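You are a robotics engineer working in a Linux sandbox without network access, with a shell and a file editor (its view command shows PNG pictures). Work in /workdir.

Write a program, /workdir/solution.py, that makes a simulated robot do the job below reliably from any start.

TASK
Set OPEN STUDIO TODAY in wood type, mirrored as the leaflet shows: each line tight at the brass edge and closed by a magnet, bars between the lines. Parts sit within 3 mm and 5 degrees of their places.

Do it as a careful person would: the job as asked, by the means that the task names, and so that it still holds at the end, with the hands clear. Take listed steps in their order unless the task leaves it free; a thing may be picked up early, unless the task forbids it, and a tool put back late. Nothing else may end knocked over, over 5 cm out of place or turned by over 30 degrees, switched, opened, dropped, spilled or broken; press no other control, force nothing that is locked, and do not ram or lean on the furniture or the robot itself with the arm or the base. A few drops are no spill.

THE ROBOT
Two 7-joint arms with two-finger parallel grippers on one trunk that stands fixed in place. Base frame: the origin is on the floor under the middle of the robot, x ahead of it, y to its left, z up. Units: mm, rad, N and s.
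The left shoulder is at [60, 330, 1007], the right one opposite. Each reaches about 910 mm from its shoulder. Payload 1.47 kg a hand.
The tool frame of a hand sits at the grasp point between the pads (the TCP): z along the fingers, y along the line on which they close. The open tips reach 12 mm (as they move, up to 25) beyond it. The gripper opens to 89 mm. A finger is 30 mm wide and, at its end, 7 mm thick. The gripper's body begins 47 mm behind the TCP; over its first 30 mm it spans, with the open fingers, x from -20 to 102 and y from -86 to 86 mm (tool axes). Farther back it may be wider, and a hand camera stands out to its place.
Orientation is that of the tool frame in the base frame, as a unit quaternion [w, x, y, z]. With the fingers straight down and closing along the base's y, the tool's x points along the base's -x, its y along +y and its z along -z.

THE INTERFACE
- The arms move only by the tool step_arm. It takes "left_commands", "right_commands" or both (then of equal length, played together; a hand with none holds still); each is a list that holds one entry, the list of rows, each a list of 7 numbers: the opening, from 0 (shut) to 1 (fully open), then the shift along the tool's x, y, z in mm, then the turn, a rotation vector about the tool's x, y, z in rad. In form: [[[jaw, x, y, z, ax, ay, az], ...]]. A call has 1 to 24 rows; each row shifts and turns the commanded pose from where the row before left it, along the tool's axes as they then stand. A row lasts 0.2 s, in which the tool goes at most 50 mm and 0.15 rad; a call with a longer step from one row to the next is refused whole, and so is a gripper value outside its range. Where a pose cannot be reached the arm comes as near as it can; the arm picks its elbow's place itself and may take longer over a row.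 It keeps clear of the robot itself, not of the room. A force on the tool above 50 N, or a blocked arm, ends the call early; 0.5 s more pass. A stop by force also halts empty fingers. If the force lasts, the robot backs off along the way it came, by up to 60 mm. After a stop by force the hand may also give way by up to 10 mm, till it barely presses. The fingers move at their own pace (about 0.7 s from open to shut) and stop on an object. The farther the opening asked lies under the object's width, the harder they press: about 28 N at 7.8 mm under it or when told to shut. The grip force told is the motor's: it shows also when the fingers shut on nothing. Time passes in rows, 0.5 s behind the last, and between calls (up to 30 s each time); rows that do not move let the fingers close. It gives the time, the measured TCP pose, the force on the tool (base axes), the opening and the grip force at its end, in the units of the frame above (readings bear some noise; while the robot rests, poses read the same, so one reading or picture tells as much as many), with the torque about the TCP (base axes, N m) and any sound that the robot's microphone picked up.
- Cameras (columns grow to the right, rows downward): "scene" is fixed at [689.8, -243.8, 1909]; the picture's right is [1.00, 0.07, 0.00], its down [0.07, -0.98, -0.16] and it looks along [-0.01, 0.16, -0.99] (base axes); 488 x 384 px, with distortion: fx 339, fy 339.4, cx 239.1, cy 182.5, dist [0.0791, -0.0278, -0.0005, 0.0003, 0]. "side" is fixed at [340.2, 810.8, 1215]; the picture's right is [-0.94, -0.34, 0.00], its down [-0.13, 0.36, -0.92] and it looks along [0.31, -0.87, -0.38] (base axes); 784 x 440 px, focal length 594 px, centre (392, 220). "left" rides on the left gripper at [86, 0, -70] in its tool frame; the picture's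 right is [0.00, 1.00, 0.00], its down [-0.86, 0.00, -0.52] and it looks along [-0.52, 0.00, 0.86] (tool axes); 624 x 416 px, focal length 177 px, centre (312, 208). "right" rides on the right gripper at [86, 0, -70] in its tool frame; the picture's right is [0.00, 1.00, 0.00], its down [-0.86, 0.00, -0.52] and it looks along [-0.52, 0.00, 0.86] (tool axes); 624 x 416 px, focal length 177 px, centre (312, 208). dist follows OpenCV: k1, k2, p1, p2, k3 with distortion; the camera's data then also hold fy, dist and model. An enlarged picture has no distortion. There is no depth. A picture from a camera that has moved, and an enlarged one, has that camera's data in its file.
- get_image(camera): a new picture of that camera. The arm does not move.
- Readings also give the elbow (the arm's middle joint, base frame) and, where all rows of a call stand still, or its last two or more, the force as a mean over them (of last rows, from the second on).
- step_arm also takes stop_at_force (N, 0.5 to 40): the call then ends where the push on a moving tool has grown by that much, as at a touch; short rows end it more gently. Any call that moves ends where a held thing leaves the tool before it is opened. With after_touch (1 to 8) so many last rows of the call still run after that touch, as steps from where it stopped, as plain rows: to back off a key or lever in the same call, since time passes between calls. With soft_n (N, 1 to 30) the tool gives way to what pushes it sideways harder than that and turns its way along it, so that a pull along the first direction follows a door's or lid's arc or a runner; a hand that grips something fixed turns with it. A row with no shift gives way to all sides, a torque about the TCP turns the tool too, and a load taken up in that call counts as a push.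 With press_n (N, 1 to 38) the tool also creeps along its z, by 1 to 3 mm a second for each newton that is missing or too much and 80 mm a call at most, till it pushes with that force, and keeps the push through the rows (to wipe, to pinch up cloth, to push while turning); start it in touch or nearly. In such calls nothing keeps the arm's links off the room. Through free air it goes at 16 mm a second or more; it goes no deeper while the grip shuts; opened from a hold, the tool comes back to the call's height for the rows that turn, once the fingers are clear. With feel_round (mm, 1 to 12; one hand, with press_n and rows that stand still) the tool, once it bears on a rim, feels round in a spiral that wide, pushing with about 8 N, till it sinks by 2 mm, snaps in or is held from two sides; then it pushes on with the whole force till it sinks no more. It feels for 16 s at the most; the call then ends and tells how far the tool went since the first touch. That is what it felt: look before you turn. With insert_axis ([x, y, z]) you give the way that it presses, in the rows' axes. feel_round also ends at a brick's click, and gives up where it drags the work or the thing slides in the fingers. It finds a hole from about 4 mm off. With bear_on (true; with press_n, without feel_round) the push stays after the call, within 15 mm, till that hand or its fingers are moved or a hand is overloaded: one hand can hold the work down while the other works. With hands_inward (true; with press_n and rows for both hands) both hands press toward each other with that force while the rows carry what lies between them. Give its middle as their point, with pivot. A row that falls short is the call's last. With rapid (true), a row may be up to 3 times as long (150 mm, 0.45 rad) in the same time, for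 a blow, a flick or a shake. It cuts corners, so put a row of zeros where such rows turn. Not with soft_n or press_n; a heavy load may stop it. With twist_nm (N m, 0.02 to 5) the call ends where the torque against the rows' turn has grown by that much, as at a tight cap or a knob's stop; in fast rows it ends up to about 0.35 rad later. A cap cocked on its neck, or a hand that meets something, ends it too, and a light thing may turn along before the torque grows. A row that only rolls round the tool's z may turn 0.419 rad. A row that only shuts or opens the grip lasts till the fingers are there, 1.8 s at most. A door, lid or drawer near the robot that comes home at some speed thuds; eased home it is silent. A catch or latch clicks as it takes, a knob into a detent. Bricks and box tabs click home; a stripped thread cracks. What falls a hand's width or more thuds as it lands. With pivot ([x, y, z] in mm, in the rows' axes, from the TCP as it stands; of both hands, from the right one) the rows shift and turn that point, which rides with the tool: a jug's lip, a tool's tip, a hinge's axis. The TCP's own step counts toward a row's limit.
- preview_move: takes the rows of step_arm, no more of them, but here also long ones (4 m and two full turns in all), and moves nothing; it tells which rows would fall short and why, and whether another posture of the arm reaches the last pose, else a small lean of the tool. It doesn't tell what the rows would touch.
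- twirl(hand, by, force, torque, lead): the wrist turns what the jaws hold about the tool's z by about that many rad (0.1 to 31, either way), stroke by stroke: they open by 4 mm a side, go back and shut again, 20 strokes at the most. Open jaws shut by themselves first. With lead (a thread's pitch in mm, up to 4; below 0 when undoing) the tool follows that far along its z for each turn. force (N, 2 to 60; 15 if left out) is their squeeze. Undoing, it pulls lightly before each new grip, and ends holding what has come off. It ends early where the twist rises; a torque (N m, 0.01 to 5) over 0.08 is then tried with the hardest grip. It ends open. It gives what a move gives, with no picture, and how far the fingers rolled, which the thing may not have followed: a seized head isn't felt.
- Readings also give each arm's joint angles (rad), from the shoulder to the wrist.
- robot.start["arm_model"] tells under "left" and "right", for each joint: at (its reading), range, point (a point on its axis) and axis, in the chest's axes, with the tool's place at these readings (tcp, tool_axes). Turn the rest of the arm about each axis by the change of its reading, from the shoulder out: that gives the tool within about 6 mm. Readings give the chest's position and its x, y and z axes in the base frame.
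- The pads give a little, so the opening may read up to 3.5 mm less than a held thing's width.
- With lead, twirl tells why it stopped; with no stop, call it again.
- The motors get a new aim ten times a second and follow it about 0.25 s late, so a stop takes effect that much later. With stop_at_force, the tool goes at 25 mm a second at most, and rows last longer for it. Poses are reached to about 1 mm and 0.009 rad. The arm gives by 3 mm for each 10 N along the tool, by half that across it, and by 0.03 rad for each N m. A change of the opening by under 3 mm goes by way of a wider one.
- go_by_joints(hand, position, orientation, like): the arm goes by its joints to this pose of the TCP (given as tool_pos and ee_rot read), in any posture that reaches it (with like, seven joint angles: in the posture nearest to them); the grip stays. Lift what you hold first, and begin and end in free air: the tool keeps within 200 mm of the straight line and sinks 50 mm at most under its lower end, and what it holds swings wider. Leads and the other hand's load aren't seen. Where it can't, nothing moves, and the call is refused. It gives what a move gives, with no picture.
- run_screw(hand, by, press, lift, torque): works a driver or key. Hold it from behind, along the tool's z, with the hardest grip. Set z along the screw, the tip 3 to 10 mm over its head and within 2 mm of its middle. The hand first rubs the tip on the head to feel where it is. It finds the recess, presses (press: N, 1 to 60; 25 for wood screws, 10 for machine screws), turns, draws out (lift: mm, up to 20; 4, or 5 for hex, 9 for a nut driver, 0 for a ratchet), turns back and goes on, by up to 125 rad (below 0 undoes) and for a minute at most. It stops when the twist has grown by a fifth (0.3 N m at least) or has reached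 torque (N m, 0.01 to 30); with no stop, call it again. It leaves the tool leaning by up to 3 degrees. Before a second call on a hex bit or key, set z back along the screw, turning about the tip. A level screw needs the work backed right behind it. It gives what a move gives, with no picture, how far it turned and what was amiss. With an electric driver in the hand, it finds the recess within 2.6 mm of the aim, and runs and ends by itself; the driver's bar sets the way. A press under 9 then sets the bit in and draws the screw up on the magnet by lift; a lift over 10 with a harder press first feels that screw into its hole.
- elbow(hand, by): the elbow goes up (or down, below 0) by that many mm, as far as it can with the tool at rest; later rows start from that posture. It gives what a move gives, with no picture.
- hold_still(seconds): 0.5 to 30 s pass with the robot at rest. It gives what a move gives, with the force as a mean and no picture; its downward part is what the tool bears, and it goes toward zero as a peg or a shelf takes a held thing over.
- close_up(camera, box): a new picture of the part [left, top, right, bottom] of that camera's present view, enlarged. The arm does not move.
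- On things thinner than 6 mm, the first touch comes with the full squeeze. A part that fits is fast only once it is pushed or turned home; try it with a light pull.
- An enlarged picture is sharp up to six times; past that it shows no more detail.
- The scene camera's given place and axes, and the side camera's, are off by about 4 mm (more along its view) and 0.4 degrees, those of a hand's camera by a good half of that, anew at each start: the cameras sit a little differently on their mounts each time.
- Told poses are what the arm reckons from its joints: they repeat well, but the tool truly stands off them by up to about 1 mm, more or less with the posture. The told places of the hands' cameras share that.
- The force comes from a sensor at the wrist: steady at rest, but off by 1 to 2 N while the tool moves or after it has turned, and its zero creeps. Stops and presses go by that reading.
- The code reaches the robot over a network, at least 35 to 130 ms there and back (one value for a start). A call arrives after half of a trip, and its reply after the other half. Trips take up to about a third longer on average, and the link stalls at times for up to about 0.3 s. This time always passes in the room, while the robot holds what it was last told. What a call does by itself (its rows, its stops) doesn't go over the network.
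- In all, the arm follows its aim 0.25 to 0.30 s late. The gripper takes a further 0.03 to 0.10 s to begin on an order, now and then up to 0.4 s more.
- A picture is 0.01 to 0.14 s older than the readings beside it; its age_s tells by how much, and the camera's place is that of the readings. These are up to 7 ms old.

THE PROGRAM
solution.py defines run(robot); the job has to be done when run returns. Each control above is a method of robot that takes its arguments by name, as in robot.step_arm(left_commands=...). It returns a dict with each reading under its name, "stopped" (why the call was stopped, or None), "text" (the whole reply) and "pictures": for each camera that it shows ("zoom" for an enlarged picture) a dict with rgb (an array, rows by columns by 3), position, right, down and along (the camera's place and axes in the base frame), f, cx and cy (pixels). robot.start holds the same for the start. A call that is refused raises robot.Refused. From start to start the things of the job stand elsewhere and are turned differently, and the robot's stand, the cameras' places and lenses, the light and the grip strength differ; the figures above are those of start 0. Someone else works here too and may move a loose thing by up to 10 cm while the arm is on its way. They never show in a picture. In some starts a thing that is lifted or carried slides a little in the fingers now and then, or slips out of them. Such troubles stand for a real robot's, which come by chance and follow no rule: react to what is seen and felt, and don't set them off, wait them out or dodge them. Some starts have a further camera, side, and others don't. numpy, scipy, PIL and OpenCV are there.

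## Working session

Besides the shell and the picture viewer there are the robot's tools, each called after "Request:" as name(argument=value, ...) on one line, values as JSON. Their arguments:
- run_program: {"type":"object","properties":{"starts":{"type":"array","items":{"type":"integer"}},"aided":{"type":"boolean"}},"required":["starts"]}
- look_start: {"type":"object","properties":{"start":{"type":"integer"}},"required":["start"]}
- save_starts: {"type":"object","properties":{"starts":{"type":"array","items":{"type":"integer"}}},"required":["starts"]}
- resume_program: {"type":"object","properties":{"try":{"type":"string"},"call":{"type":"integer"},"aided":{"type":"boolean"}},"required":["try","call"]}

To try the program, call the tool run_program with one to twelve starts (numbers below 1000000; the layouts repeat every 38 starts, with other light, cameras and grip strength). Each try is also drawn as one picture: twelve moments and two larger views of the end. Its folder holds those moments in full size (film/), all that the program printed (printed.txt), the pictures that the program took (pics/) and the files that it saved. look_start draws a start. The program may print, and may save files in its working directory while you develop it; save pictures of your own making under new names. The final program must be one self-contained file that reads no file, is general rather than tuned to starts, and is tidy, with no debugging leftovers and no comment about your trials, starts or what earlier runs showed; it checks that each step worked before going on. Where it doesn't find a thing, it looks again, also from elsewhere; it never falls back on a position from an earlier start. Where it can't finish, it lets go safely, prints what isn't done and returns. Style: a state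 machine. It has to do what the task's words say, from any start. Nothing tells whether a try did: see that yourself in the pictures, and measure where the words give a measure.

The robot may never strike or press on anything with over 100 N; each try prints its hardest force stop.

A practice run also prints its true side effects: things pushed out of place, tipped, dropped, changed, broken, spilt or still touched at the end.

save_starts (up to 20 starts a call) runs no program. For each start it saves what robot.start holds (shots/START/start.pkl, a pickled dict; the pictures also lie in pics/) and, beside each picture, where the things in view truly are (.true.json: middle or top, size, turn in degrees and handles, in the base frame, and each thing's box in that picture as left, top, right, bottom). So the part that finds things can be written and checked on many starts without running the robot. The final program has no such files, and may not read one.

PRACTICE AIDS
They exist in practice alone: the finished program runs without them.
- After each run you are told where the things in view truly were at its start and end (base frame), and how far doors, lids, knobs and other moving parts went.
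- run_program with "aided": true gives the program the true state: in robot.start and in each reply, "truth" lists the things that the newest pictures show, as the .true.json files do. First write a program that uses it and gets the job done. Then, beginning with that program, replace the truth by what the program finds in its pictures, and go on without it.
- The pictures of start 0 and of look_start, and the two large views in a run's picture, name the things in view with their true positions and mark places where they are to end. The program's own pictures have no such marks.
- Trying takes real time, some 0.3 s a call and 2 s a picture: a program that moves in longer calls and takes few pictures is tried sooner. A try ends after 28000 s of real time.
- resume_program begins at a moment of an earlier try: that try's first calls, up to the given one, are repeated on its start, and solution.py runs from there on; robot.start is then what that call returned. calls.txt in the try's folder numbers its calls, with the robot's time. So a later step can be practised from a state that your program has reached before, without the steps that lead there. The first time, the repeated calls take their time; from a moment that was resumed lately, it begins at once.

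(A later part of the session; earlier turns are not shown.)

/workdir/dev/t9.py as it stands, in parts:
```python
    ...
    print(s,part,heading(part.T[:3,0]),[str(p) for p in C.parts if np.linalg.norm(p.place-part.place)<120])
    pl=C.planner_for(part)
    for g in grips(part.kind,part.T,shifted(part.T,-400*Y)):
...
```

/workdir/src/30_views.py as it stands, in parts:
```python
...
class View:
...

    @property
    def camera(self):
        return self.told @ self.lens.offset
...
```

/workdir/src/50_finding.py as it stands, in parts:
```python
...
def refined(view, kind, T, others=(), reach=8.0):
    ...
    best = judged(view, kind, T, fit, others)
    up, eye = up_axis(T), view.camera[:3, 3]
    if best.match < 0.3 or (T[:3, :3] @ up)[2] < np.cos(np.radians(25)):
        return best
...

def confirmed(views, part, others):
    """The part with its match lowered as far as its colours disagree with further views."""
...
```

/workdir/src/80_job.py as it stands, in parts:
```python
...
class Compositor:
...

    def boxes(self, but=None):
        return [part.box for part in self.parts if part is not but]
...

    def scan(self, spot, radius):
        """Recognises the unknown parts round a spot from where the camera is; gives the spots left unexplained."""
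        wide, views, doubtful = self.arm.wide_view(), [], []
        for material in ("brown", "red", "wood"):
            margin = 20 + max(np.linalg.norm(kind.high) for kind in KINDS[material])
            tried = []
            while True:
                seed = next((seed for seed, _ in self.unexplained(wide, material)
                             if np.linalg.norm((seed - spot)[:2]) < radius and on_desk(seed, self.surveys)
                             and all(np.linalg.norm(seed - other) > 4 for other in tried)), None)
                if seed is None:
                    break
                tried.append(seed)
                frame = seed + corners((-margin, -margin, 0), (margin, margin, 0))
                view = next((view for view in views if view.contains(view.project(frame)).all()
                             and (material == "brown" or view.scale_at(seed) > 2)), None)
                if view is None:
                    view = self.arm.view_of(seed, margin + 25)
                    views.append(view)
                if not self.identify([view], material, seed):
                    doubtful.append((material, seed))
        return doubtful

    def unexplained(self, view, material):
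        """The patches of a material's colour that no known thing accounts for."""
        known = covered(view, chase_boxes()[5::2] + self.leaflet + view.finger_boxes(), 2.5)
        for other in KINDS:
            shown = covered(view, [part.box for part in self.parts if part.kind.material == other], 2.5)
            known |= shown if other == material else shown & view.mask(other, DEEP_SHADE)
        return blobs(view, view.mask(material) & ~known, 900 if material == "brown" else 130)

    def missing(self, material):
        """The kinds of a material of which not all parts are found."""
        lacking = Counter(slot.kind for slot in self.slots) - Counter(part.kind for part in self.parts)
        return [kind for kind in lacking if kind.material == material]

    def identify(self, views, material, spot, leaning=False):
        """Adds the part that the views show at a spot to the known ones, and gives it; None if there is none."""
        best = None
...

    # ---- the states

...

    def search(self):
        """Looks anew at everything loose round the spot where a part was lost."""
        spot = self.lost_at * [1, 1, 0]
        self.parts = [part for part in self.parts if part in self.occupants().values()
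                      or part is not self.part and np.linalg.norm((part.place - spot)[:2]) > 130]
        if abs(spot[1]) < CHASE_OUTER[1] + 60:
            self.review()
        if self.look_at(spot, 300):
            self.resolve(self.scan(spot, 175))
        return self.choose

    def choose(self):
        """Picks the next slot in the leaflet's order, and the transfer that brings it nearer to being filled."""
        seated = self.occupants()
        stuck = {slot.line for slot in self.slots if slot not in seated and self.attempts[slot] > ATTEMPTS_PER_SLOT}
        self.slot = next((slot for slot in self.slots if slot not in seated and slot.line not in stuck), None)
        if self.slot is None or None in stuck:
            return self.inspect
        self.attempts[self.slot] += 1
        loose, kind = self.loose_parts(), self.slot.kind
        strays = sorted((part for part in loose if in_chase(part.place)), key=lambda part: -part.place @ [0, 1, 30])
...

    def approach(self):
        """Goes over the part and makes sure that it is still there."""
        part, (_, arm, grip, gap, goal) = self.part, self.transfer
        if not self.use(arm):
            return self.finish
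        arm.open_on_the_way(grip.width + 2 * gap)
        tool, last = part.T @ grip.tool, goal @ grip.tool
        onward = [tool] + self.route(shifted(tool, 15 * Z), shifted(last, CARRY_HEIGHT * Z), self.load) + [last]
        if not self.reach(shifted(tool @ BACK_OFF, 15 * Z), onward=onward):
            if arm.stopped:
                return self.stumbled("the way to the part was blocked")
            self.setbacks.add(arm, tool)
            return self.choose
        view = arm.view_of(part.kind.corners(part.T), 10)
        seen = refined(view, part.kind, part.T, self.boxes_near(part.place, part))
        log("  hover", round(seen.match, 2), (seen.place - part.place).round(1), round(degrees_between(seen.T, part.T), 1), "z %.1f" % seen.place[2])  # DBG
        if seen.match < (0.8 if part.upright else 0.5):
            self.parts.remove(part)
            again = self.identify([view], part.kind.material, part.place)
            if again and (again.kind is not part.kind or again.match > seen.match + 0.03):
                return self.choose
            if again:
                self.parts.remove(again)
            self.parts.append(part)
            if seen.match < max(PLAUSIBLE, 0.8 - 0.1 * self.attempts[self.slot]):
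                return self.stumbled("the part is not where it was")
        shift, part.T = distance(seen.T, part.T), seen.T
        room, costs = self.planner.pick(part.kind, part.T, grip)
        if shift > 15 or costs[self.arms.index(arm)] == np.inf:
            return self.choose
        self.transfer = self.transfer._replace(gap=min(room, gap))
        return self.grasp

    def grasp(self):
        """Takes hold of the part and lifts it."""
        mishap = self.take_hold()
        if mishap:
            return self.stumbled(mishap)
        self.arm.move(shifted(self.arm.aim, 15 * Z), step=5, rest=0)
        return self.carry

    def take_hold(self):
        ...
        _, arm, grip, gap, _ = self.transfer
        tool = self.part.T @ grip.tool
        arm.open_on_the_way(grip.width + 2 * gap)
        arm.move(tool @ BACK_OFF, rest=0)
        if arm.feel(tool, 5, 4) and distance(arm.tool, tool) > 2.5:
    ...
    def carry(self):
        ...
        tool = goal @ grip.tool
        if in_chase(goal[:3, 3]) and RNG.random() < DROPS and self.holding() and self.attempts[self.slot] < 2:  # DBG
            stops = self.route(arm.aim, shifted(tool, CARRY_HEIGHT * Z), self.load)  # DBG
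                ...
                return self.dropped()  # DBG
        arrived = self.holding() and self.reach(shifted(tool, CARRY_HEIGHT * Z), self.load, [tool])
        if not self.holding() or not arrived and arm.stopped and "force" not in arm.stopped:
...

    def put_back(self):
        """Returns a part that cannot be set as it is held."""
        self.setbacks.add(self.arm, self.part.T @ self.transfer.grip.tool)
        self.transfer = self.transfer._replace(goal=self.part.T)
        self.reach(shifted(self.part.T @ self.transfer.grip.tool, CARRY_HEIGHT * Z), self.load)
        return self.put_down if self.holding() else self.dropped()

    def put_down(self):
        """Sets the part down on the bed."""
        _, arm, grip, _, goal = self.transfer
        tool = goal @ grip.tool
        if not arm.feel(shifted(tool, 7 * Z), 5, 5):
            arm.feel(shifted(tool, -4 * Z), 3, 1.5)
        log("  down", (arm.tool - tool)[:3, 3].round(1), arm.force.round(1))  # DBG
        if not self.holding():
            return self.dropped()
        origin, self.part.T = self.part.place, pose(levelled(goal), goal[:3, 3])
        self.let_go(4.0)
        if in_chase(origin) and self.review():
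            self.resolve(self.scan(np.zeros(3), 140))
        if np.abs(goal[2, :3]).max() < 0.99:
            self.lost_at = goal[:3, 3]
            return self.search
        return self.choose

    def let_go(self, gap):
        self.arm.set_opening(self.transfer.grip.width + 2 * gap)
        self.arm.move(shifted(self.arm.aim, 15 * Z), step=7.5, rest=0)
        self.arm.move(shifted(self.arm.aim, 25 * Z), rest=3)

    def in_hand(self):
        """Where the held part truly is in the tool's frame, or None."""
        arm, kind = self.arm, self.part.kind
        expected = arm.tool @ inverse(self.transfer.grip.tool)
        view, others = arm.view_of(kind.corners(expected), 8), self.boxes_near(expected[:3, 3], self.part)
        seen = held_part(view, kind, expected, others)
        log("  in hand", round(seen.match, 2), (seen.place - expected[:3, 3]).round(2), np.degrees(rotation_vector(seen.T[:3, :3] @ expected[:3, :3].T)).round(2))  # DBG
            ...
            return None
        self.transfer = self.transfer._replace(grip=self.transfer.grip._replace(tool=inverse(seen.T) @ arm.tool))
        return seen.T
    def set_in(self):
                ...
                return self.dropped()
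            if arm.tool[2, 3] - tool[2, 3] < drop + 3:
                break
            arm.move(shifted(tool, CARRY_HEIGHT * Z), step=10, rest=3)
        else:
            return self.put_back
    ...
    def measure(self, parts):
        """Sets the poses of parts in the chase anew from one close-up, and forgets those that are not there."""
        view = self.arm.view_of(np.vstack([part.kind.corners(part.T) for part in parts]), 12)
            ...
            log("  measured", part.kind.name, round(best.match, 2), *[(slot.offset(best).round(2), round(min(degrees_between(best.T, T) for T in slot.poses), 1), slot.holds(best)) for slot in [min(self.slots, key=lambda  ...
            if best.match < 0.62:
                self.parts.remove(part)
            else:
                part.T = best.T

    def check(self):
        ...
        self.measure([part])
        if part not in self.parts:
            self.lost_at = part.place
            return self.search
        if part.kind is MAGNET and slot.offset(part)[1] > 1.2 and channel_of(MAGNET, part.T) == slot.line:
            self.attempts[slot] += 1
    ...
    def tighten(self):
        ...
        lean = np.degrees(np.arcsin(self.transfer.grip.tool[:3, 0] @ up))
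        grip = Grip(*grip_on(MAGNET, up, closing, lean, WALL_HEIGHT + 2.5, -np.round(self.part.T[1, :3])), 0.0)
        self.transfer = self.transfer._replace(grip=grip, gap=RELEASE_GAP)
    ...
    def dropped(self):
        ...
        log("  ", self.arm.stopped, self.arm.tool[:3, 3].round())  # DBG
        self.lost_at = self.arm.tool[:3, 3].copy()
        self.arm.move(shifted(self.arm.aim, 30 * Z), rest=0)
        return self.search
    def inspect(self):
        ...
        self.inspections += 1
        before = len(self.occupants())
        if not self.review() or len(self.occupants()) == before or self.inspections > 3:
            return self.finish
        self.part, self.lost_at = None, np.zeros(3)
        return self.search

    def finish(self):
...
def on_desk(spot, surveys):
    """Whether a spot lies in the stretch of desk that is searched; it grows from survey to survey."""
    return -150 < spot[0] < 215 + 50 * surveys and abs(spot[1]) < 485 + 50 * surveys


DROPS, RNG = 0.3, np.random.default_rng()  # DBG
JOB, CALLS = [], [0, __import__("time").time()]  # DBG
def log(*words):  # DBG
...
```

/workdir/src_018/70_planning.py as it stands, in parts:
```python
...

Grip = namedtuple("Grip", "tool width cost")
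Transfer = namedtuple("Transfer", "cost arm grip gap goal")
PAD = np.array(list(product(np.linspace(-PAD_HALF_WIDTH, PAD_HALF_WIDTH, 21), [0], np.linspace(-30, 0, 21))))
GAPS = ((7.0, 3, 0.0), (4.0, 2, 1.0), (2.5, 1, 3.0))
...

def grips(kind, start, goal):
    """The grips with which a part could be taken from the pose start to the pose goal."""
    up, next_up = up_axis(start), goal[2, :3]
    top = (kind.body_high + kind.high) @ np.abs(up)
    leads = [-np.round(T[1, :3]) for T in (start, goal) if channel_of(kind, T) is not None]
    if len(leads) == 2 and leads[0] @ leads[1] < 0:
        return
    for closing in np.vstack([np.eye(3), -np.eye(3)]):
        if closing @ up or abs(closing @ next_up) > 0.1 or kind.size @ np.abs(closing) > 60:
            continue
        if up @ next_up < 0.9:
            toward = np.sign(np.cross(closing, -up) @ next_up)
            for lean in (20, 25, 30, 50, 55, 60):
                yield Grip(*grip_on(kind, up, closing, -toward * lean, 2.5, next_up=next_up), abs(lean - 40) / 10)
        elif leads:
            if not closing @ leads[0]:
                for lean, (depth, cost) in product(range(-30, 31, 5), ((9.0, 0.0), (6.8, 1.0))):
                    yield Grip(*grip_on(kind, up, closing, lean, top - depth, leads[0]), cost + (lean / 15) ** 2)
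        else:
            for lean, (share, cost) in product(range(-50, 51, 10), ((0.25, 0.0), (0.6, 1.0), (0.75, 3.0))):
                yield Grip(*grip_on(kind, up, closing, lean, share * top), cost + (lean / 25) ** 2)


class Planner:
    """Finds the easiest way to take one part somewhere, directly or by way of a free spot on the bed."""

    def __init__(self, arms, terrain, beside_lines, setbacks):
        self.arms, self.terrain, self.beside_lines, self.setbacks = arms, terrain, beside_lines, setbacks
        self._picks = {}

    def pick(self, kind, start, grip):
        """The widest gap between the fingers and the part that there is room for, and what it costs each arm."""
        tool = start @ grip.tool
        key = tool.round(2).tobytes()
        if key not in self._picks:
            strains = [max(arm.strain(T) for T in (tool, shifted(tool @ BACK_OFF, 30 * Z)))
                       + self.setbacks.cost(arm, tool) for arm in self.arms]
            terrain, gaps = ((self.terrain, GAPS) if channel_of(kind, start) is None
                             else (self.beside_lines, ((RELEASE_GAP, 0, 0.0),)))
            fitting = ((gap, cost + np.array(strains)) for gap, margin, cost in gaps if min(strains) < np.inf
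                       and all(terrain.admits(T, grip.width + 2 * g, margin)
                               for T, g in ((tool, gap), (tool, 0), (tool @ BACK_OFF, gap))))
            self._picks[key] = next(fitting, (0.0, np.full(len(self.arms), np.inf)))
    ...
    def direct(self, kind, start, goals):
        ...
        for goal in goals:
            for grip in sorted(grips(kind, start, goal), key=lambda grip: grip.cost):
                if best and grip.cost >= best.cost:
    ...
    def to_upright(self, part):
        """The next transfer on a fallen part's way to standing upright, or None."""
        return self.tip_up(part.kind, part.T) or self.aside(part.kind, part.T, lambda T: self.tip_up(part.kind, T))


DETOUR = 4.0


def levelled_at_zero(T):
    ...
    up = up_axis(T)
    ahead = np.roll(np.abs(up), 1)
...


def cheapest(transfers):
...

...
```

```bash
cd /workdir && cat > /tmp/e.py <<'EOF'
exec(open('/workdir/dev/ed.py').read())
# --- sunk fits
between("    up, eye = up_axis(T), view.camera[:3, 3]\n    if best.match < 0.3", "def confirmed(", '''    up, eye, points = up_axis(T), view.camera[:3, 3], kind.corners(T)
    if best.match < 0.3:
        return best
    sunk = min(map(ground, points)) - points[:, 2].min()
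    best.match *= np.clip(1.4 - 0.1 * sunk, 0.3, 1.0)
    heights = {ground(T[:3, 3] + shift) + kind.high @ np.abs(up) for shift in (3 * X, -3 * X, 3 * Y, -3 * Y)}
    height = min(heights, key=lambda z: abs(z - T[2, 3]))
    if T[2, :3] @ up > np.cos(np.radians(25)) and T[2, 3] - height < 0.05 * np.linalg.norm(eye - T[:3, 3]):
        flat = pose(levelled(T), eye + (T[:3, 3] - eye) * (height - eye[2]) / (T[2, 3] - eye[2]))
        spread = np.r_[3 - 2.97 * np.abs(up), 0.1 * np.abs(up)]
        flat = judged(view, kind, *fit_pose(kind, [view], flat, spread, (2.0, 1.5, 1.0, 0.7), others), others)
        allowance = 0.25 if sunk > 1 and in_chase(T[:3, 3]) else 0.1 if degrees_between(flat.T, T) < 5 else 0.03
        if flat.match > best.match - allowance:
            return flat
    return best


''')
# --- grips
between('Grip = namedtuple("Grip"', 'PAD = np.array', '''class Grip:
    """The tool's pose in the frame of a held part. A skewed grip comes at an angle, and turns the part as it shuts."""

    def __init__(self, tool, width, cost=0.0, skew=0.0, span=None):
        self.tool, self.width, self.cost, self.skew = tool, width, cost, turn(Z, skew)
        self.span = width if span is None else span

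    def at(self, T):
        """The tool's pose for taking a part that rests at T."""
        return pose(self.skew @ T[:3, :3], T[:3, 3]) @ self.tool


Transfer = namedtuple("Transfer", "cost arm grip gap goal")
''')
between('def grips(kind, start, goal):', 'class Planner:', '''def grips(kind, start, goal):
    """The grips with which a part could be taken from the pose start to the pose goal, the best first."""
    leads = {tuple(-np.round(T[1, :3])) for T in (start, goal) if channel_of(kind, T) is not None}
    up, next_up = up_axis(start), goal[2, :3]
    if len(leads) > 1:
        return []
    if up @ next_up < 0.9:
        return tipping_grips(kind, tuple(up), tuple(next_up.round(3)))
    return line_grips(kind, *leads) if leads else free_grips(kind, tuple(up), not in_chase(goal[:3, 3]))


def closings(kind, *normals):
    """The part's axes, square to all the normals, across which the fingers reach."""
    return [axis for axis in np.vstack([np.eye(3), -np.eye(3)])
            if np.abs(np.array(normals) @ axis).max() < 0.1 and kind.size @ np.abs(axis) < 60]


def by_cost(grips):
    return sorted(grips, key=lambda grip: grip.cost)


@lru_cache(None)
def line_grips(kind, lead):
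    """Grips that keep the fingers over the bars, and behind the face that meets the neighbour in the line."""
    top = kind.body_high[2] + kind.high[2]
    return by_cost(Grip(*grip_on(kind, Z, closing, lean, top - depth, np.array(lead)), cost + (lean / 15) ** 2)
                   for closing in closings(kind, Z, lead) for lean in range(-30, 31, 5)
                   for depth, cost in ((9.0, 0.0), (6.8, 1.0)))


@lru_cache(None)
def free_grips(kind, up, may_skew):
    """Grips at any height and lean, for a part that stays on the face that it rests on."""
    up, found = np.array(up), []
    top = (kind.body_high + kind.high) @ np.abs(up)
    for closing, lean, (share, cost) in product(closings(kind, up), range(-50, 51, 10), ((0.25, 0), (0.6, 1), (0.75, 3))):
        tool, width = grip_on(kind, up, closing, lean, share * top)
        for skew in (0, 18, -18, 32, -32) if may_skew else (0,):
            span = kind.size @ np.abs(turn(up, skew) @ closing)
            if span < 60:
                found.append(Grip(tool, width, cost + (lean / 25) ** 2 + abs(skew) ** 0.5, skew, span))
    return by_cost(found)


@lru_cache(None)
def tipping_grips(kind, up, next_up):
    """Leaning grips with which a part can be put down on its next face."""
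    up, next_up = np.array(up), np.array(next_up)
    return by_cost(Grip(*grip_on(kind, up, closing, lean * np.sign(np.cross(closing, up) @ next_up), 2.5, next_up=next_up),
                        abs(lean - 40) / 10)
                   for closing in closings(kind, up, next_up) for lean in (20, 25, 30, 50, 55, 60))


def dragging_grips(kind, start):
    """Poses of the shut fingers on top of a part that rests at the pose start."""
    top = start[:3, 3] + kind.high @ np.abs(start[2, :3]) * Z
    for lean, yaw, shift in product((0, 20, 40), range(0, 360, 30), (0 * X, 5 * X, -5 * X, 5 * Y, -5 * Y)):
        R = tool_down(heading(start[:3, np.abs(start[2, :3]).argmin()]) + yaw, lean)
        contact = R @ (-PAD_HALF_WIDTH * np.sign(lean), 0, tip_reach(0))
        yield Grip(inverse(start) @ pose(R, top + shift - contact), 0.0, lean / 10 + np.abs(shift).sum() / 5)


''')
sub('''        tool = start @ grip.tool
        key = tool.round(2).tobytes()''','''        tool = grip.at(start)
        key = tool.round(2).tobytes()''')
sub('''                       and all(terrain.admits(T, grip.width + 2 * g, margin)
                               for T, g in ((tool, gap), (tool, 0), (tool @ BACK_OFF, gap))))''',
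'''                       and all(terrain.admits(T, grip.span + 2 * gap, margin) for T in (tool, tool @ BACK_OFF))
                       and terrain.admits(tool, grip.width, margin))''')
sub("for grip in sorted(grips(kind, start, goal), key=lambda grip: grip.cost):","for grip in grips(kind, start, goal):")
sub('''        return self.tip_up(part.kind, part.T) or self.aside(part.kind, part.T, lambda T: self.tip_up(part.kind, T))
''','''        return self.tip_up(part.kind, part.T) or self.aside(part.kind, part.T, lambda T: self.tip_up(part.kind, T))

    def drag(self, part):
        """A way to slide a part that the fingers cannot get round to where they can, or None."""
        kind, plans = part.kind, []
        for length, way in product((30, 60), (turn(Z, yaw) @ X for yaw in range(0, 360, 45))):
            track = [shifted(part.T, step * way) for step in range(5, length + 1, 5)]
            if all(self.terrain.headroom(apply(T, kind.body.points), 0) > -3 for T in track) and any(
                    self.pick(kind, track[-1], grip)[0] for grip in free_grips(kind, tuple(up_axis(part.T)), False)):
                for grip in dragging_grips(kind, part.T):
                    (gap, first), (_, last) = (self.pick(kind, T, grip) for T in (part.T, track[-1]))
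                    plans += [Transfer(grip.cost + cost + length / 10, arm, grip, gap, track[-1])
                              for arm, cost in zip(self.arms, first + last) if cost < np.inf]
        return cheapest(plans)
''')
# --- job
between('    def scan(self, spot, radius):', '    def missing(self', '''    def scan(self, spot, radius):
        """Recognises the parts that plainly stand round a spot, from where the camera is; gives the unexplained spots."""
        wide, views, doubtful = self.arm.wide_view(), [], []
        for material in ("brown", "red", "wood"):
            margin = 20 + max(np.linalg.norm(kind.high) for kind in KINDS[material])
            tried = []
            while True:
                seed = next((seed for seed, _ in self.unexplained(wide, material)
                             if np.linalg.norm((seed - spot)[:2]) < radius and on_desk(seed, self.surveys)
                             and all(np.linalg.norm(seed - other) > 4 for other in tried)), None)
                if seed is None:
                    break
                tried.append(seed)
                frame = seed + corners((-margin, -margin, 0), (margin, margin, 0))
                view = next((view for view in views if view.contains(view.project(frame)).all()
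                             and (material == "brown" or view.scale_at(seed) > 2)), None)
                if view is None:
                    view = self.arm.view_of(seed, margin + 25)
                    views.append(view)
                part = self.identify([view], material, seed)
                if part and part.match >= SURE:
                    self.parts.append(part)
                else:
                    doubtful.append((material, seed))
        return doubtful

    def trusted(self, material=None):
        return [part for part in self.parts if not part.doubted and material in (None, part.kind.material)]

    def unexplained(self, view, material):
        """The patches of a material's colour that no known thing accounts for."""
        known = covered(view, chase_boxes()[5::2] + self.leaflet + view.finger_boxes(), 2.5)
        for other in KINDS:
            shown = covered(view, [part.box for part in self.trusted(other)], 2.5)
            known |= shown if other == material else shown & view.mask(other, DEEP_SHADE)
        return blobs(view, view.mask(material) & ~known, 900 if material == "brown" else 130)

''')
between('    def identify(self', '    # ---- the states', '''    def identify(self, views, material, spot, missing=()):
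        """The unknown part that the views show at a spot, or None."""
        best = None
        for k, view in enumerate(views):
            near = [blob for blob in self.unexplained(view, material) if np.linalg.norm(blob[0] - spot) < 35]
            if near and (best is None or best.match < SURE):
                unknown = covered(view, view.finger_boxes() + [part.box for part in self.trusted()], 0.5)
                part = recognise(views[k:] + views[:k], material, *near[0], self.boxes_near(spot), unknown, missing)
                if part and (best is None or part.match > best.match):
                    best = part
        if best and all(np.linalg.norm(best.place - part.place) > 11 for part in self.parts):
            log("  found", best, round(best.match, 2), "z %.1f yaw %.0f" % (best.place[2], heading(best.T[:3, 0])), best.T[2, :3].round(2), len(views), len(missing))  # DBG
            return best
        log("  nothing", material, spot.round(), len(views), len(missing))  # DBG
        return None

    def study(self, material, spot):
        """The part at a spot, as seen from above and, unless it plainly stands upright, from the sides; or None."""
        views, part = [], None
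        if self.look_at(spot, 200):
            views.append(self.arm.view_of(spot, 130 if material == "brown" else 50))
            if not any(np.linalg.norm(seed - spot) < 35 for seed, _ in self.unexplained(views[0], material)):
                return None
            part = self.identify(views, material, spot, self.missing(material))
        if material == "brown" or part and part.upright and part.match >= SURE:
            return part
        spot = part.place if part else spot
        for rolls in ((60, 90, 30), (-60, -90, -30), (150, -150, 0)):
            if self.look_at(spot, 230, leans=(55, 40), rolls=rolls):
                views.append(self.arm.view_of(spot, 50))
        return self.identify(views, material, spot, self.missing(material))

    def resolve(self, doubtful):
        """Takes a closer look at the unexplained spots, as long as parts are missing."""
        seen = []
        for material, spot in doubtful:
            known = [part.place for part in self.trusted(material)]
            if self.missing(material) and all(np.linalg.norm(spot - other) > 16 for other in known + seen):
                seen.append(spot)
                self.parts += filter(None, [self.study(material, spot)])

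''')
between('    def search(self):', '    def choose(self):', '''    def search(self):
        """Looks anew at everything round the spot where a part was lost.

        A set part that does not show is kept in mind as long as a stray one may cover it.
        """
        spot = self.lost_at * [1, 1, 0]
        self.parts = [part for part in self.parts if part in self.occupants().values()
                      or part is not self.part and np.linalg.norm((part.place - spot)[:2]) > 130]
        if abs(spot[1]) < CHASE_OUTER[1] + 60:
            self.review()
        if self.look_at(spot, 300):
            self.resolve(self.scan(spot, 175))
        unseen = [part for part in self.parts if part.match < SEEN and part.doubted]
        if unseen and not self.strays():
            self.parts = [part for part in self.parts if part not in unseen]
            self.lost_at = unseen[0].place
            return self.search
        return self.choose

''')
sub('''    def boxes(self, but=None):''','''    def strays(self):
        """The loose parts in the chase, in the order in which they can be taken out."""
        inside = [part for part in self.loose_parts() if in_chase(part.place)]
        return sorted(inside, key=lambda part: -part.place @ [0, 1, 30])

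    def boxes(self, but=None):''')
between('''        loose, kind = self.loose_parts(), self.slot.kind''', '    def approach(self):', '''        usable = [part for part in self.loose_parts() if part.kind is self.slot.kind]
        wanted = self.strays()[:1] or [part for part in usable if part.upright] or usable[:1]
        if not wanted:
            if self.surveys > 5:
                self.attempts[self.slot] += ATTEMPTS_PER_SLOT
                return self.choose
            return self.survey
        plan = next(filter(None, self.plans(wanted)), None)
        if plan:
            self.part, self.planner, self.transfer = plan
            log(str(self.slot), "<-", self.part, self.transfer.arm.side, "cost %.1f gap %.1f" % (self.transfer.cost, self.transfer.gap), "to", self.transfer.goal[:3, 3].round(), "lean", round(np.degrees(np.arccos(min(1, -self.transfer.grip.at(self.part.T)[2, 2])))), "skew", round(heading(self.transfer.grip.skew[:, 0])), "w", self.transfer.grip.width, self.transfer.goal[2, :3].round(1))  # DBG
            return self.approach
        self.attempts[self.slot] += 3
        self.part, self.lost_at = wanted[0], wanted[0].place
        log("no plan for", self.part)  # DBG
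        return self.search

    def plans(self, wanted):
        """Plans as (part, planner, transfer) or None: for a wanted part, then to clear room round it, then to drag it."""
        def onward(planner, part):
            if not part.upright:
                return planner.to_upright(part)
            if part.kind is self.slot.kind and len(self.strays()) <= 1:
                return planner.to_slot(part, self.entries(self.slot))
            return aside(planner, part)

        def aside(planner, part):
            return planner.aside(part.kind, part.T)

        def best(parts, method):
            options = [(part, planner, method(planner, part)) for part in parts for planner in [self.planner_for(part)]]
            return min((option for option in options if option[2]), default=None,
                       key=lambda option: option[2].cost + 0.3 * (option[2].arm is not self.arm))

        yield best(wanted, onward)
        for part in sorted(self.loose_parts(), key=lambda part: distance(part.T, wanted[0].T)):
            if part not in wanted and distance(part.T, wanted[0].T) < 75:
                yield best([part], aside)
        yield best(wanted, Planner.drag)

''')
between('    def approach(self):', '    def grasp(self):', '''    def approach(self):
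        """Goes over the part and makes sure that it is still there."""
        part, (_, arm, grip, gap, goal) = self.part, self.transfer
        if not self.use(arm):
            return self.finish
        arm.open_on_the_way(grip.span + 2 * gap)
        tool, last = grip.at(part.T), goal @ grip.tool
        onward = [tool] + self.route(shifted(tool, 15 * Z), shifted(last, CARRY_HEIGHT * Z), self.load) + [last]
        if not self.reach(shifted(tool @ BACK_OFF, 15 * Z), onward=onward):
            if arm.stopped:
                return self.stumbled("the way to the part was blocked")
            self.setbacks.add(arm, tool)
            return self.choose
        view = arm.view_of(part.kind.corners(part.T), 10)
        seen = refined(view, part.kind, part.T, self.boxes_near(part.place, part))
        log("  hover", round(seen.match, 2), (seen.place - part.place).round(1), round(degrees_between(seen.T, part.T), 1), "z %.1f" % seen.place[2])  # DBG
        if seen.match < (0.8 if part.upright else 0.5):
            self.parts.remove(part)
            again = self.identify([view], part.kind.material, part.place)
            if again and again.match > max(0.8, seen.match + 0.03):
                self.parts.append(again)
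                return self.choose
            self.parts.append(part)
            if seen.match < max(PLAUSIBLE, 0.8 - 0.1 * self.attempts[self.slot]):
                return self.stumbled("the part is not where it was")
        shift, part.T = distance(seen.T, part.T), seen.T
        room, costs = self.planner.pick(part.kind, part.T, grip)
        if shift > 15 or costs[self.arms.index(arm)] == np.inf:
            return self.choose
        self.transfer = self.transfer._replace(gap=min(room, gap))
        return self.grasp if grip.width else self.drag

    def drag(self):
        """Slides the part to a freer place, with the shut fingers pressing lightly on its top."""
        _, arm, grip, _, goal = self.transfer
        tool = grip.at(self.part.T)
        self.setbacks.add(arm, tool)
        arm.open_on_the_way(0)
        arm.move(shifted(tool, 8 * Z), step=10)
        if arm.feel(shifted(tool, -5 * Z), 3, 1.2):
            pressed = shifted(arm.aim, -1.5 * Z)
            arm.move(pressed, shifted(pressed, (goal - self.part.T)[:3, 3]), step=4, rest=0, stop_at_force=20)
            log("  dragged", (arm.tool - tool)[:3, 3].round(1), arm.force.round(1), arm.stopped)  # DBG
        arm.move(shifted(arm.aim, 30 * Z), step=10, rest=0)
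        self.lost_at = goal[:3, 3]
        return self.search

''')
between('''        tool = self.part.T @ grip.tool
        arm.open_on_the_way(grip.width + 2 * gap)
        arm.move(tool @ BACK_OFF''', '    @property\n    def load', '''        tool = grip.at(self.part.T)
        arm.open_on_the_way(grip.span + 2 * gap)
        arm.move(tool @ BACK_OFF, rest=0)
        if arm.feel(tool, 5, 4) and distance(arm.tool, tool) > 2.5:
            arm.move(tool @ BACK_OFF, rest=0)
            return "the fingers met something"
        arm.set_opening(0)
        log("  shut", round(arm.opening, 1), "of", grip.width, (arm.tool - tool)[:3, 3].round(1), arm.force.round(1))  # DBG
        if not self.holding():
            arm.set_opening(max(grip.span, arm.opening) + 2 * gap)
            arm.move(tool @ BACK_OFF, rest=0)
            return "the grip was not the part's width"
        self.part.T = tool @ inverse(grip.tool)
        self.transfer = self.transfer._replace(grip=Grip(grip.tool, grip.width))
        return None

''')
between("        if in_chase(goal[:3, 3]) and RNG.random() < DROPS", "        arrived = self.holding() and self.reach(", '''        if test_drop(self): return self.dropped()  # DBG
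''')
between('    def put_back(self):', '    def let_go(', '''    def put_back(self):
        """Returns a part that cannot be set as it is held, and has a look at where it was to go."""
        self.setbacks.add(self.arm, self.part.T @ self.transfer.grip.tool)
        if self.set_down(self.part.T):
            self.lost_at = self.transfer.goal[:3, 3]
            return self.search
        return self.dropped()

    def put_down(self):
        """Sets the part down on the bed; looks at it if it was tipped, and at the chase if it came from there."""
        origin, goal = self.part.place, self.transfer.goal
        if not self.set_down(goal):
            return self.dropped()
        tipped = np.abs(goal[2, :3]).max() < 0.99
        self.lost_at = goal[:3, 3] if tipped else origin
        if not tipped:
            self.part = None
        return self.search if tipped or in_chase(origin) else self.choose

    def set_down(self, T):
        """Lowers the held part till it touches, near the pose T, and lets go; False if it is gone from the fingers."""
        arm, tool = self.arm, T @ self.transfer.grip.tool
        if differ(arm.aim, shifted(tool, CARRY_HEIGHT * Z)) and distance(arm.aim, shifted(tool, CARRY_HEIGHT * Z)) > 3:
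            self.reach(shifted(tool, CARRY_HEIGHT * Z), self.load)
        if arm.feel(shifted(tool, 7 * Z), 5, 5):
            arm.feel(shifted(tool, 7 * Z), 6, 2.5)
        if arm.tool[2, 3] < tool[2, 3] + 9:
            arm.feel(shifted(tool, -4 * Z), 3, 1.5)
        log("  down", (arm.tool - tool)[:3, 3].round(1), arm.force.round(1))  # DBG
        if not self.holding():
            return False
        self.part.T = pose(levelled(T), T[:3, 3])
        self.let_go(4.0)
        return True

''')
sub("if differ(arm.aim, shifted(tool, CARRY_HEIGHT * Z)) and distance(arm.aim, shifted(tool, CARRY_HEIGHT * Z)) > 3:","if distance(arm.aim, shifted(tool, CARRY_HEIGHT * Z)) > 3:")
sub("self.transfer = self.transfer._replace(grip=self.transfer.grip._replace(tool=inverse(seen.T) @ arm.tool))","self.transfer = self.transfer._replace(grip=Grip(inverse(seen.T) @ arm.tool, self.transfer.grip.width))")
sub('''            if arm.tool[2, 3] - tool[2, 3] < drop + 3:
                break
            arm.move(shifted(tool, CARRY_HEIGHT * Z), step=10, rest=3)
''','''            height = arm.tool[2, 3] - tool[2, 3]
            if height < drop + 3:
                break
            arm.move(shifted(tool, CARRY_HEIGHT * Z), step=10, rest=3)
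            if back > 3 and height > WALL_HEIGHT + 4:
                return self.put_back
''')
sub('''        """Sets the poses of parts in the chase anew from one close-up, and forgets those that are not there."""''',
'''        """Sets the poses of parts in the chase anew from one close-up, and doubts those that do not plainly show."""''')
sub('''            if best.match < 0.62:
                self.parts.remove(part)
            else:
                part.T = best.T
''','''            part.match, part.doubted = best.match, best.match < 0.8
            if part.match >= SEEN:
                part.T = best.T
''')
sub('''        if part not in self.parts:
            self.lost_at = part.place
            return self.search
''','''        if part.match < SEEN:
            self.lost_at = part.place
            return self.search
        part.doubted = False
''')
sub("grip = Grip(*grip_on(MAGNET, up, closing, lean, WALL_HEIGHT + 2.5, -np.round(self.part.T[1, :3])), 0.0)","grip = Grip(*grip_on(MAGNET, up, closing, lean, WALL_HEIGHT + 2.5, -np.round(self.part.T[1, :3])))")
sub("        self.setbacks.add(self.arm, self.part.T @ self.transfer.grip.tool)\n        self.lost_at = self.part.place","        self.setbacks.add(self.arm, self.transfer.grip.at(self.part.T))\n        self.lost_at = self.part.place")
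between("        before = len(self.occupants())", "        self.part, self.lost_at = None", '''        before = len(self.occupants())
        if not self.review() or self.inspections > 3:
            return self.finish
        if len(self.occupants()) == before and all(part.match >= SEEN for part in self.occupants().values()):
            return self.finish
''')
sub("return -150 < spot[0] < 215 + 50 * surveys and abs(spot[1]) < 485 + 50 * surveys","extra = 50 * min(surveys, 2)\n    return -150 < spot[0] < 215 + extra and abs(spot[1]) < 485 + extra")
between("DROPS, RNG = 0.3", "JOB, CALLS = ", '''DROPS, TUMBLES, WALL, RNG = 0.3, 0.7, 0.0, np.random.default_rng()  # DBG
def test_drop(J):  # DBG
    _, arm, grip, _, goal = J.transfer  # DBG
    if not (in_chase(goal[:3, 3]) and J.holding() and J.attempts[J.slot] < 2): return False  # DBG
    if J.part.kind is BAR and RNG.random() < WALL:  # DBG
        T = shifted(J.part.T, (0, np.sign(J.part.place[1]) * 117.5 - J.part.place[1], 17))  # DBG
        if not arm.move(shifted(arm.aim, 5 * Z), T @ grip.tool): return False  # DBG
        arm.set_opening(grip.width + 8); log("  TEST DROP at wall"); return True  # DBG
    if RNG.random() >= DROPS: return False  # DBG
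    stops = J.route(arm.aim, shifted(goal @ grip.tool, CARRY_HEIGHT * Z), J.load)  # DBG
    way = arm.path(stops[0], stops[1], 8)  # DBG
    k = max(0, len(way) - 1 - int(RNG.uniform(0, 22)))  # DBG
    if J.part.kind is not BAR and RNG.random() < TUMBLES:  # DBG
        for axis, angle in RNG.permutation([(1, 55), (1, -55), (1, 55), (1, -55), (0, 50), (0, -50)]):  # DBG
            middle = pose(p=inverse(grip.tool)[:3, 3])  # DBG
            tilted = shifted(way[k] @ middle @ pose(turn(np.eye(3)[axis], angle)) @ inverse(middle), 12 * Z)  # DBG
            if arm.strain(tilted) < 2 and J.terrain(J.part).admits(tilted, 70, 5, 5) and arm.can_follow(stops[0], shifted(way[k], 12 * Z), tilted):  # DBG
                if not arm.move(stops[0], shifted(way[k], 12 * Z), tilted): return False  # DBG
                arm.set_opening(grip.width + 25); arm.move(tilted @ BACK_OFF, shifted(way[k], 50 * Z), rest=0)  # DBG
                log("  TEST TUMBLE", J.part.kind.name, (way[k] @ inverse(grip.tool))[:3, 3].round(), axis, angle); return True  # DBG
    if not (arm.can_follow(stops[0], way[k]) and arm.move(stops[0], way[k], rest=0)): return False  # DBG
    arm.open_on_the_way(grip.width + 20); arm.play(way[k:k + 4] + [way[min(k + 3, len(way) - 1)]] * 2)  # DBG
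    log("  TEST DROP", J.part.kind.name, (way[k] @ inverse(grip.tool))[:3, 3].round()); return True  # DBG
''')
EOF
python /tmp/e.py && python - <<'EOF'
s=open('/workdir/dev/t9.py').read()
i=s.index("    pl=C.planner_for(part)")
s=s[:i]+'''    import time; t=time.time(); C.slot=[sl for sl in C.slots if sl.kind is part.kind and sl.line==1][0]
    for pl in C.plans([part]):
        tr=pl and pl[2]; print(tr and (round(tr.cost,1),tr.arm.side,heading(tr.grip.skew[:,0]),tr.grip.at(part.T)[:3,2].round(2),tr.gap,tr.grip.width,tr.goal[:3,3]),round(time.time()-t,1))
  C=job('018_start28',28,157,(527,-5),116); bar=Part(BAR,pose(turn(Z,90),(0,118,2)),1); C.parts=[p for p in C.parts if np.linalg.norm(p.place[:2]-(0,118))>20]+[bar]; C.slot=C.slots[1]
  t=time.time()
  for pl in C.plans([bar]):
        tr=pl and pl[2]; print(tr and (str(pl[0]),round(tr.cost,1),tr.arm.side,tr.grip.at(bar.T).round(1),tr.gap,tr.grip.width,tr.goal[:3,3]),round(time.time()-t,1))
'''
open('/workdir/dev/t9.py','w').write(s)
EOF
python dev/t9.py
```

```text
12 O at (175, -29) 85.05969414764724 ['P at (59, -55)', 'N at (59, -9)', 'E at (59, -33)', 'O at (175, -29)']
(np.float64(11.5), 'right', np.float64(32.0), array([ 0.45,  0.23, -0.87]), 7.0, 26.0, array([-60. , 160. ,   7.5])) 1.4
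(np.float64(7.0), 'right', np.float64(0.0), array([ 0.58,  0.27, -0.77]), 7.0, 0.0, array([153.873,  -8.283,  -0.497])) 2.9
29 T at (173, -11) -87.38747301522055 ['E at (58, -34)', 'magnet at (58, 16)', 'N at (59, -10)', 'T at (173, -11)']
(np.float64(13.2), 'right', np.float64(32.0), array([ 0.53,  0.37, -0.77]), 4.0, 21.0, array([  60. , -160. ,    7.5])) 1.2
(np.float64(7.0), 'right', np.float64(0.0), array([ 0.54,  0.35, -0.77]), 7.0, 0.0, array([142.651, -10.905,  -0.498])) 2.4
33 T at (171, -4) -112.78037659721058 ['N at (59, -10)', 'E at (59, -33)', 'magnet at (59, 16)', 'T at (171, -4)']
(np.float64(12.0), 'right', np.float64(0.0), array([ 0.3 ,  0.71, -0.64]), 7.0, 40.0, array([   0. , -160. ,    7.5])) 1.1
(np.float64(7.0), 'right', np.float64(0.0), array([ 0.64,  0.08, -0.77]), 7.0, 0.0, array([141.168,  -4.391,  -0.497])) 2.0
None 0.2
('bar at (0, 118)', np.float64(5.0), 'left', array([[  0. ,   1. ,   0. ,  -0. ],
       [  0.9,  -0. ,   0.3, 123.8],
       [  0.3,   0. ,  -0.9,  36. ],
       [  0. ,   0. ,   0. ,   1. ]]), 7.0, 0.0, array([  0., 148.,   2.])) 1.3
```

```bash
cd /workdir && python --version && cat > /tmp/e.py <<'EOF'
exec(open('/workdir/dev/ed.py').read())
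sub('''                      or part is not self.part and np.linalg.norm((part.place - spot)[:2]) > 130]''','''                      or np.linalg.norm((part.place - spot)[:2]) > 130]''')
sub('''        if not tipped:
            self.part = None
''','')
sub('''        self.lost_at = self.arm.tool[:3, 3].copy()
''','''        self.parts.remove(self.part)
        self.lost_at = self.arm.tool[:3, 3].copy()
''')
sub("        self.part, self.lost_at = None, np.zeros(3)\n","        self.lost_at = np.zeros(3)\n")
sub("        self.part, self.lost_at = wanted[0], wanted[0].place\n        log(\"no plan for\", self.part)","        self.lost_at = wanted[0].place\n        log(\"no plan for\", wanted[0])")
sub('''            if self.missing(material) and all(np.linalg.norm(spot - other) > 16 for other in known + seen):
                seen.append(spot)
                self.parts += filter(None, [self.study(material, spot)])
''','''            if all(np.linalg.norm(spot - other) > 16 for other in known + seen):
                seen.append(spot)
                while self.missing(material) and (part := self.study(material, spot)):
                    self.parts.append(part)
''')
EOF
python /tmp/e.py; grep -n "TEST DROP A" -A45 runs/018_start20/log.txt | cut -d' ' -f1,3- | sed 's/  */ /g' | cut -c1-100 | grep -v "measured.* 0.9\|measured.* 1.0"; cat runs/01[578]_*/log.txt | awk '$1<100 && /found/ {print $7}' | sort -n | awk '{a[NR]=$1} END{print NR,a[1],a[3],a[5],a[10],a[20],a[40]}'
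```

```text
Python 3.13.15
354:916 TEST DROP A [-37. -69. 49.]
355-916 None [-44. -45. 73.]
356-921 anchor [-0.65 0.06 0.72] -0.07 0.86 618 2
363-923 measured T 0.68 [-0.14 -0.13 -0. ] 0.0 True
368-923 measured magnet 0.77 [ 0.64 0.1 -0. ] 0.2 True
369-924 measured T 0.34 [ 0.2 -0.2 0.06] 0.4 True
370-924 measured O 0.24 [ 0.32 -0.04 0.28] 1.2 True
371-924 measured D 0.65 [0.31 0.14 0. ] 0.4 True
372-928 nothing wood [-56. -71. 6.]
373-929 nothing wood [-33. -54. 6.]
374-932 found T at (-59, -82) 0.82 z 11.1 yaw -90 [-0.02 -0.01 1. ]
375-944 nothing wood [-59. -82. 11.]
376-949 nothing wood [-33. -54. 6.]
377-959 nothing wood [-33. -54. 6.]
378-959 the T of TODAY <- D at (-58, -33) right cost 5.0 gap 2.5 to [ 0. 160. 8.] lean 0
379-962 hover 0.75 [ 0.3 0.5 -0. ] 0.4 z 11.5
380-962 found D at (-58, -32) 0.75 z 11.5 yaw -90 [0. 0. 1.]
381-965 shut 39.9 of 40.0 [-0.3 0.2 -0.1] [-2.4 0. 0.8]
382-971 down [ 0.7 -0.2 0. ] [0. 0. 0.3]
383-978 anchor [ 0.12 0.23 -0.03] -0.02 0.8 792 2
389-980 measured S 0.86 [ 0.46 -0.28 0. ] 0.0 True
395-980 measured magnet 0.77 [ 0.59 0.03 -0. ] 0.2 True
396-982 nothing wood [-58. -67. 6.]
397-985 nothing wood [-58. -67. 6.]
398-997 nothing wood [-58. -67. 6.]
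399-1003 anchor [ 0.01 -0.3 0.17] -0.01 0.79 792 2
385 -455) -451) -451) -425) -398) -381)
```

```bash
cd /workdir && cat runs/01[578]_*/log.txt | awk '$1<100 && /found/ {print $8}' | sort -n | awk '{a[NR]=$1} END{print NR,a[1],a[3],a[5],a[10],a[20],a[40]}'; cat > /tmp/a.py <<'EOF'
exec(open('dev/lib.py').read())
import time
log=print
R=runviews('/workdir/runs/018_start20'); print([ (n,os.path.basename(R[n][0])) for n in R if 920<n<960])
_,parts=getview(R,922)
print([str(p) for p in parts])
for p in parts:
    if p.place[0]<-40 and in_chase(p.place) or (p.kind.name=='T' and in_chase(p.place)): p.doubted=True
J=Compositor.__new__(Compositor); J.parts=[p for p in parts if in_chase(p.place)]; J.leaflet=[]; J.slots=leaflet_order()
ims=[]
for calls in ([928],[929],[932],[932,936,940,944],[949]):
    calls=[min((m for m in R if 'zoom' in R[m][0]),key=lambda m:abs(m-n)) for n in calls]
    views=[getview(R,n)[0] for n in calls]; t=time.time()
    print(calls,[b[0].round() for b in J.unexplained(views[0],'wood')])
    p=J.identify(views,'wood',np.array([-56.,-71,6]),[ALLK['A']] if calls[0]>930 else []); print(time.time()-t)
    ims.append(diag(views[0],p.kind,p.T,J.boxes()) if p else views[0].rgb.astype(np.uint8))
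mont(ims,3,'pics/a.png')
EOF
python /tmp/a.py
```

```text
385 0.82 0.83 0.86 0.9 0.93 0.95
[(921, '980_zoom.png'), (922, '981_zoom.png'), (923, '982_zoom.png'), (924, '983_zoom.png'), (927, '987_right.png'), (928, '988_zoom.png'), (929, '989_zoom.png'), (932, '992_zoom.png'), (935, '995_zoom.png'), (939, '999_zoom.png'), (944, '1004_zoom.png'), (949, '1009_zoom.png'), (952, '1013_zoom.png'), (956, '1017_zoom.png'), (959, '1020_zoom.png')]
['bar at (29, 0)', 'bar at (-29, 1)', 'O at (58, -79)', 'P at (58, -55)', 'E at (59, -34)', 'N at (58, -10)', 'magnet at (60, 16)', 'magnet at (1, 53)', 'D at (-58, -33)', 'U at (0, -35)', 'Y at (-11, 308)', 'O at (0, 28)', 'I at (0, 9)', 'O at (-58, -58)', 'magnet at (-96, 710)', 'T at (-58, -81)', 'S at (0, -81)', 'magnet at (72, 321)', 'T at (-1, -59)', 'D at (-1, -10)']
[928] [array([-45., -63.,   6.]), array([-62., -33.,   6.]), array([-58., -24.,   6.])]
  nothing wood [-56. -71.   6.] 1 0
0.6200120449066162
[929] [array([-42., -63.,   6.]), array([-62., -33.,   6.]), array([-58., -24.,   6.])]
  nothing wood [-56. -71.   6.] 1 0
0.8120207786560059
[932] [array([-52., -55.,   6.])]
  nothing wood [-56. -71.   6.] 1 1
2.3639845848083496
[932, 935, 939, 944] [array([-52., -55.,   6.])]
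  nothing wood [-56. -71.   6.] 4 1
12.050374269485474
[949] [array([-41., -59.,   6.]), array([-63., -32.,   6.])]
  found A at (-32, -60) 1.0 z 35.0 yaw -113 [-0.   -0.01  1.  ] 1 1
1.780081033706665
```

View /workdir/pics/a.png

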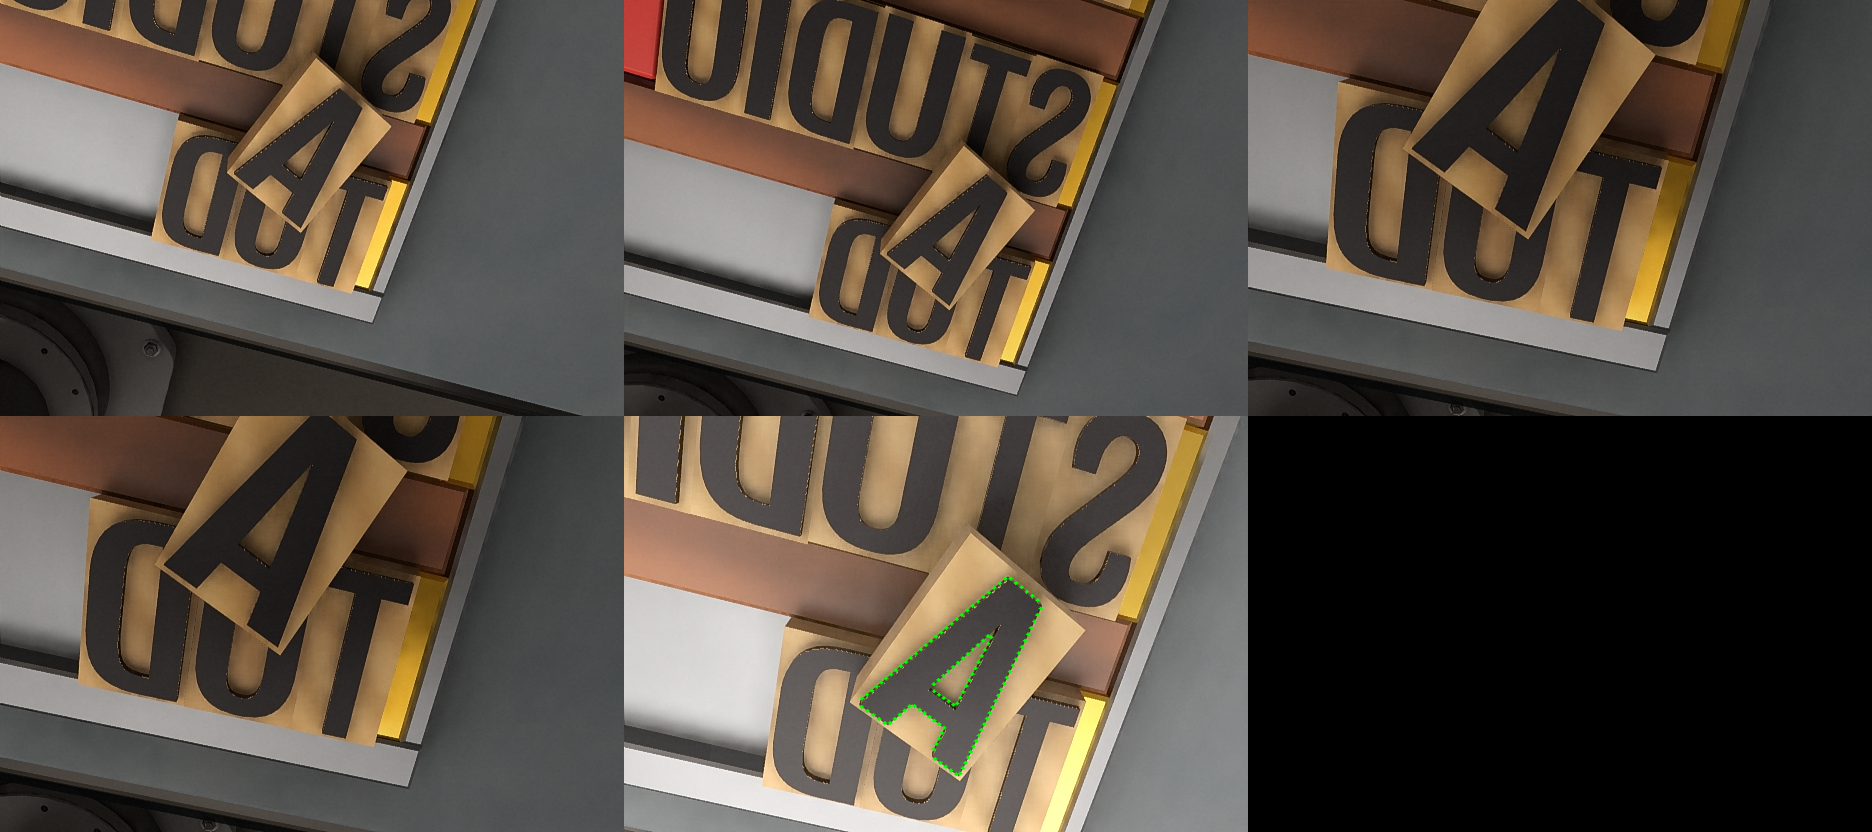

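```bash
cd /workdir && cat > /tmp/e.py <<'EOF'
exec(open('/workdir/dev/ed.py').read())
sub('130 if material == "brown" else 50))','130 if material == "brown" else 65))')
sub('views.append(self.arm.view_of(spot, 50))','views.append(self.arm.view_of(spot, 55))')
sub('DROPS, TUMBLES, WALL, RNG = 0.3, 0.7, 0.0,','DROPS, TUMBLES, WALL, RNG = 0.17, 0.8, 0.25,')
EOF
python /tmp/e.py; dev/build.sh; python -m pyflakes solution.py 2>&1 | head
```

```text
2133 solution.py
python3.13: No module named pyflakes
```

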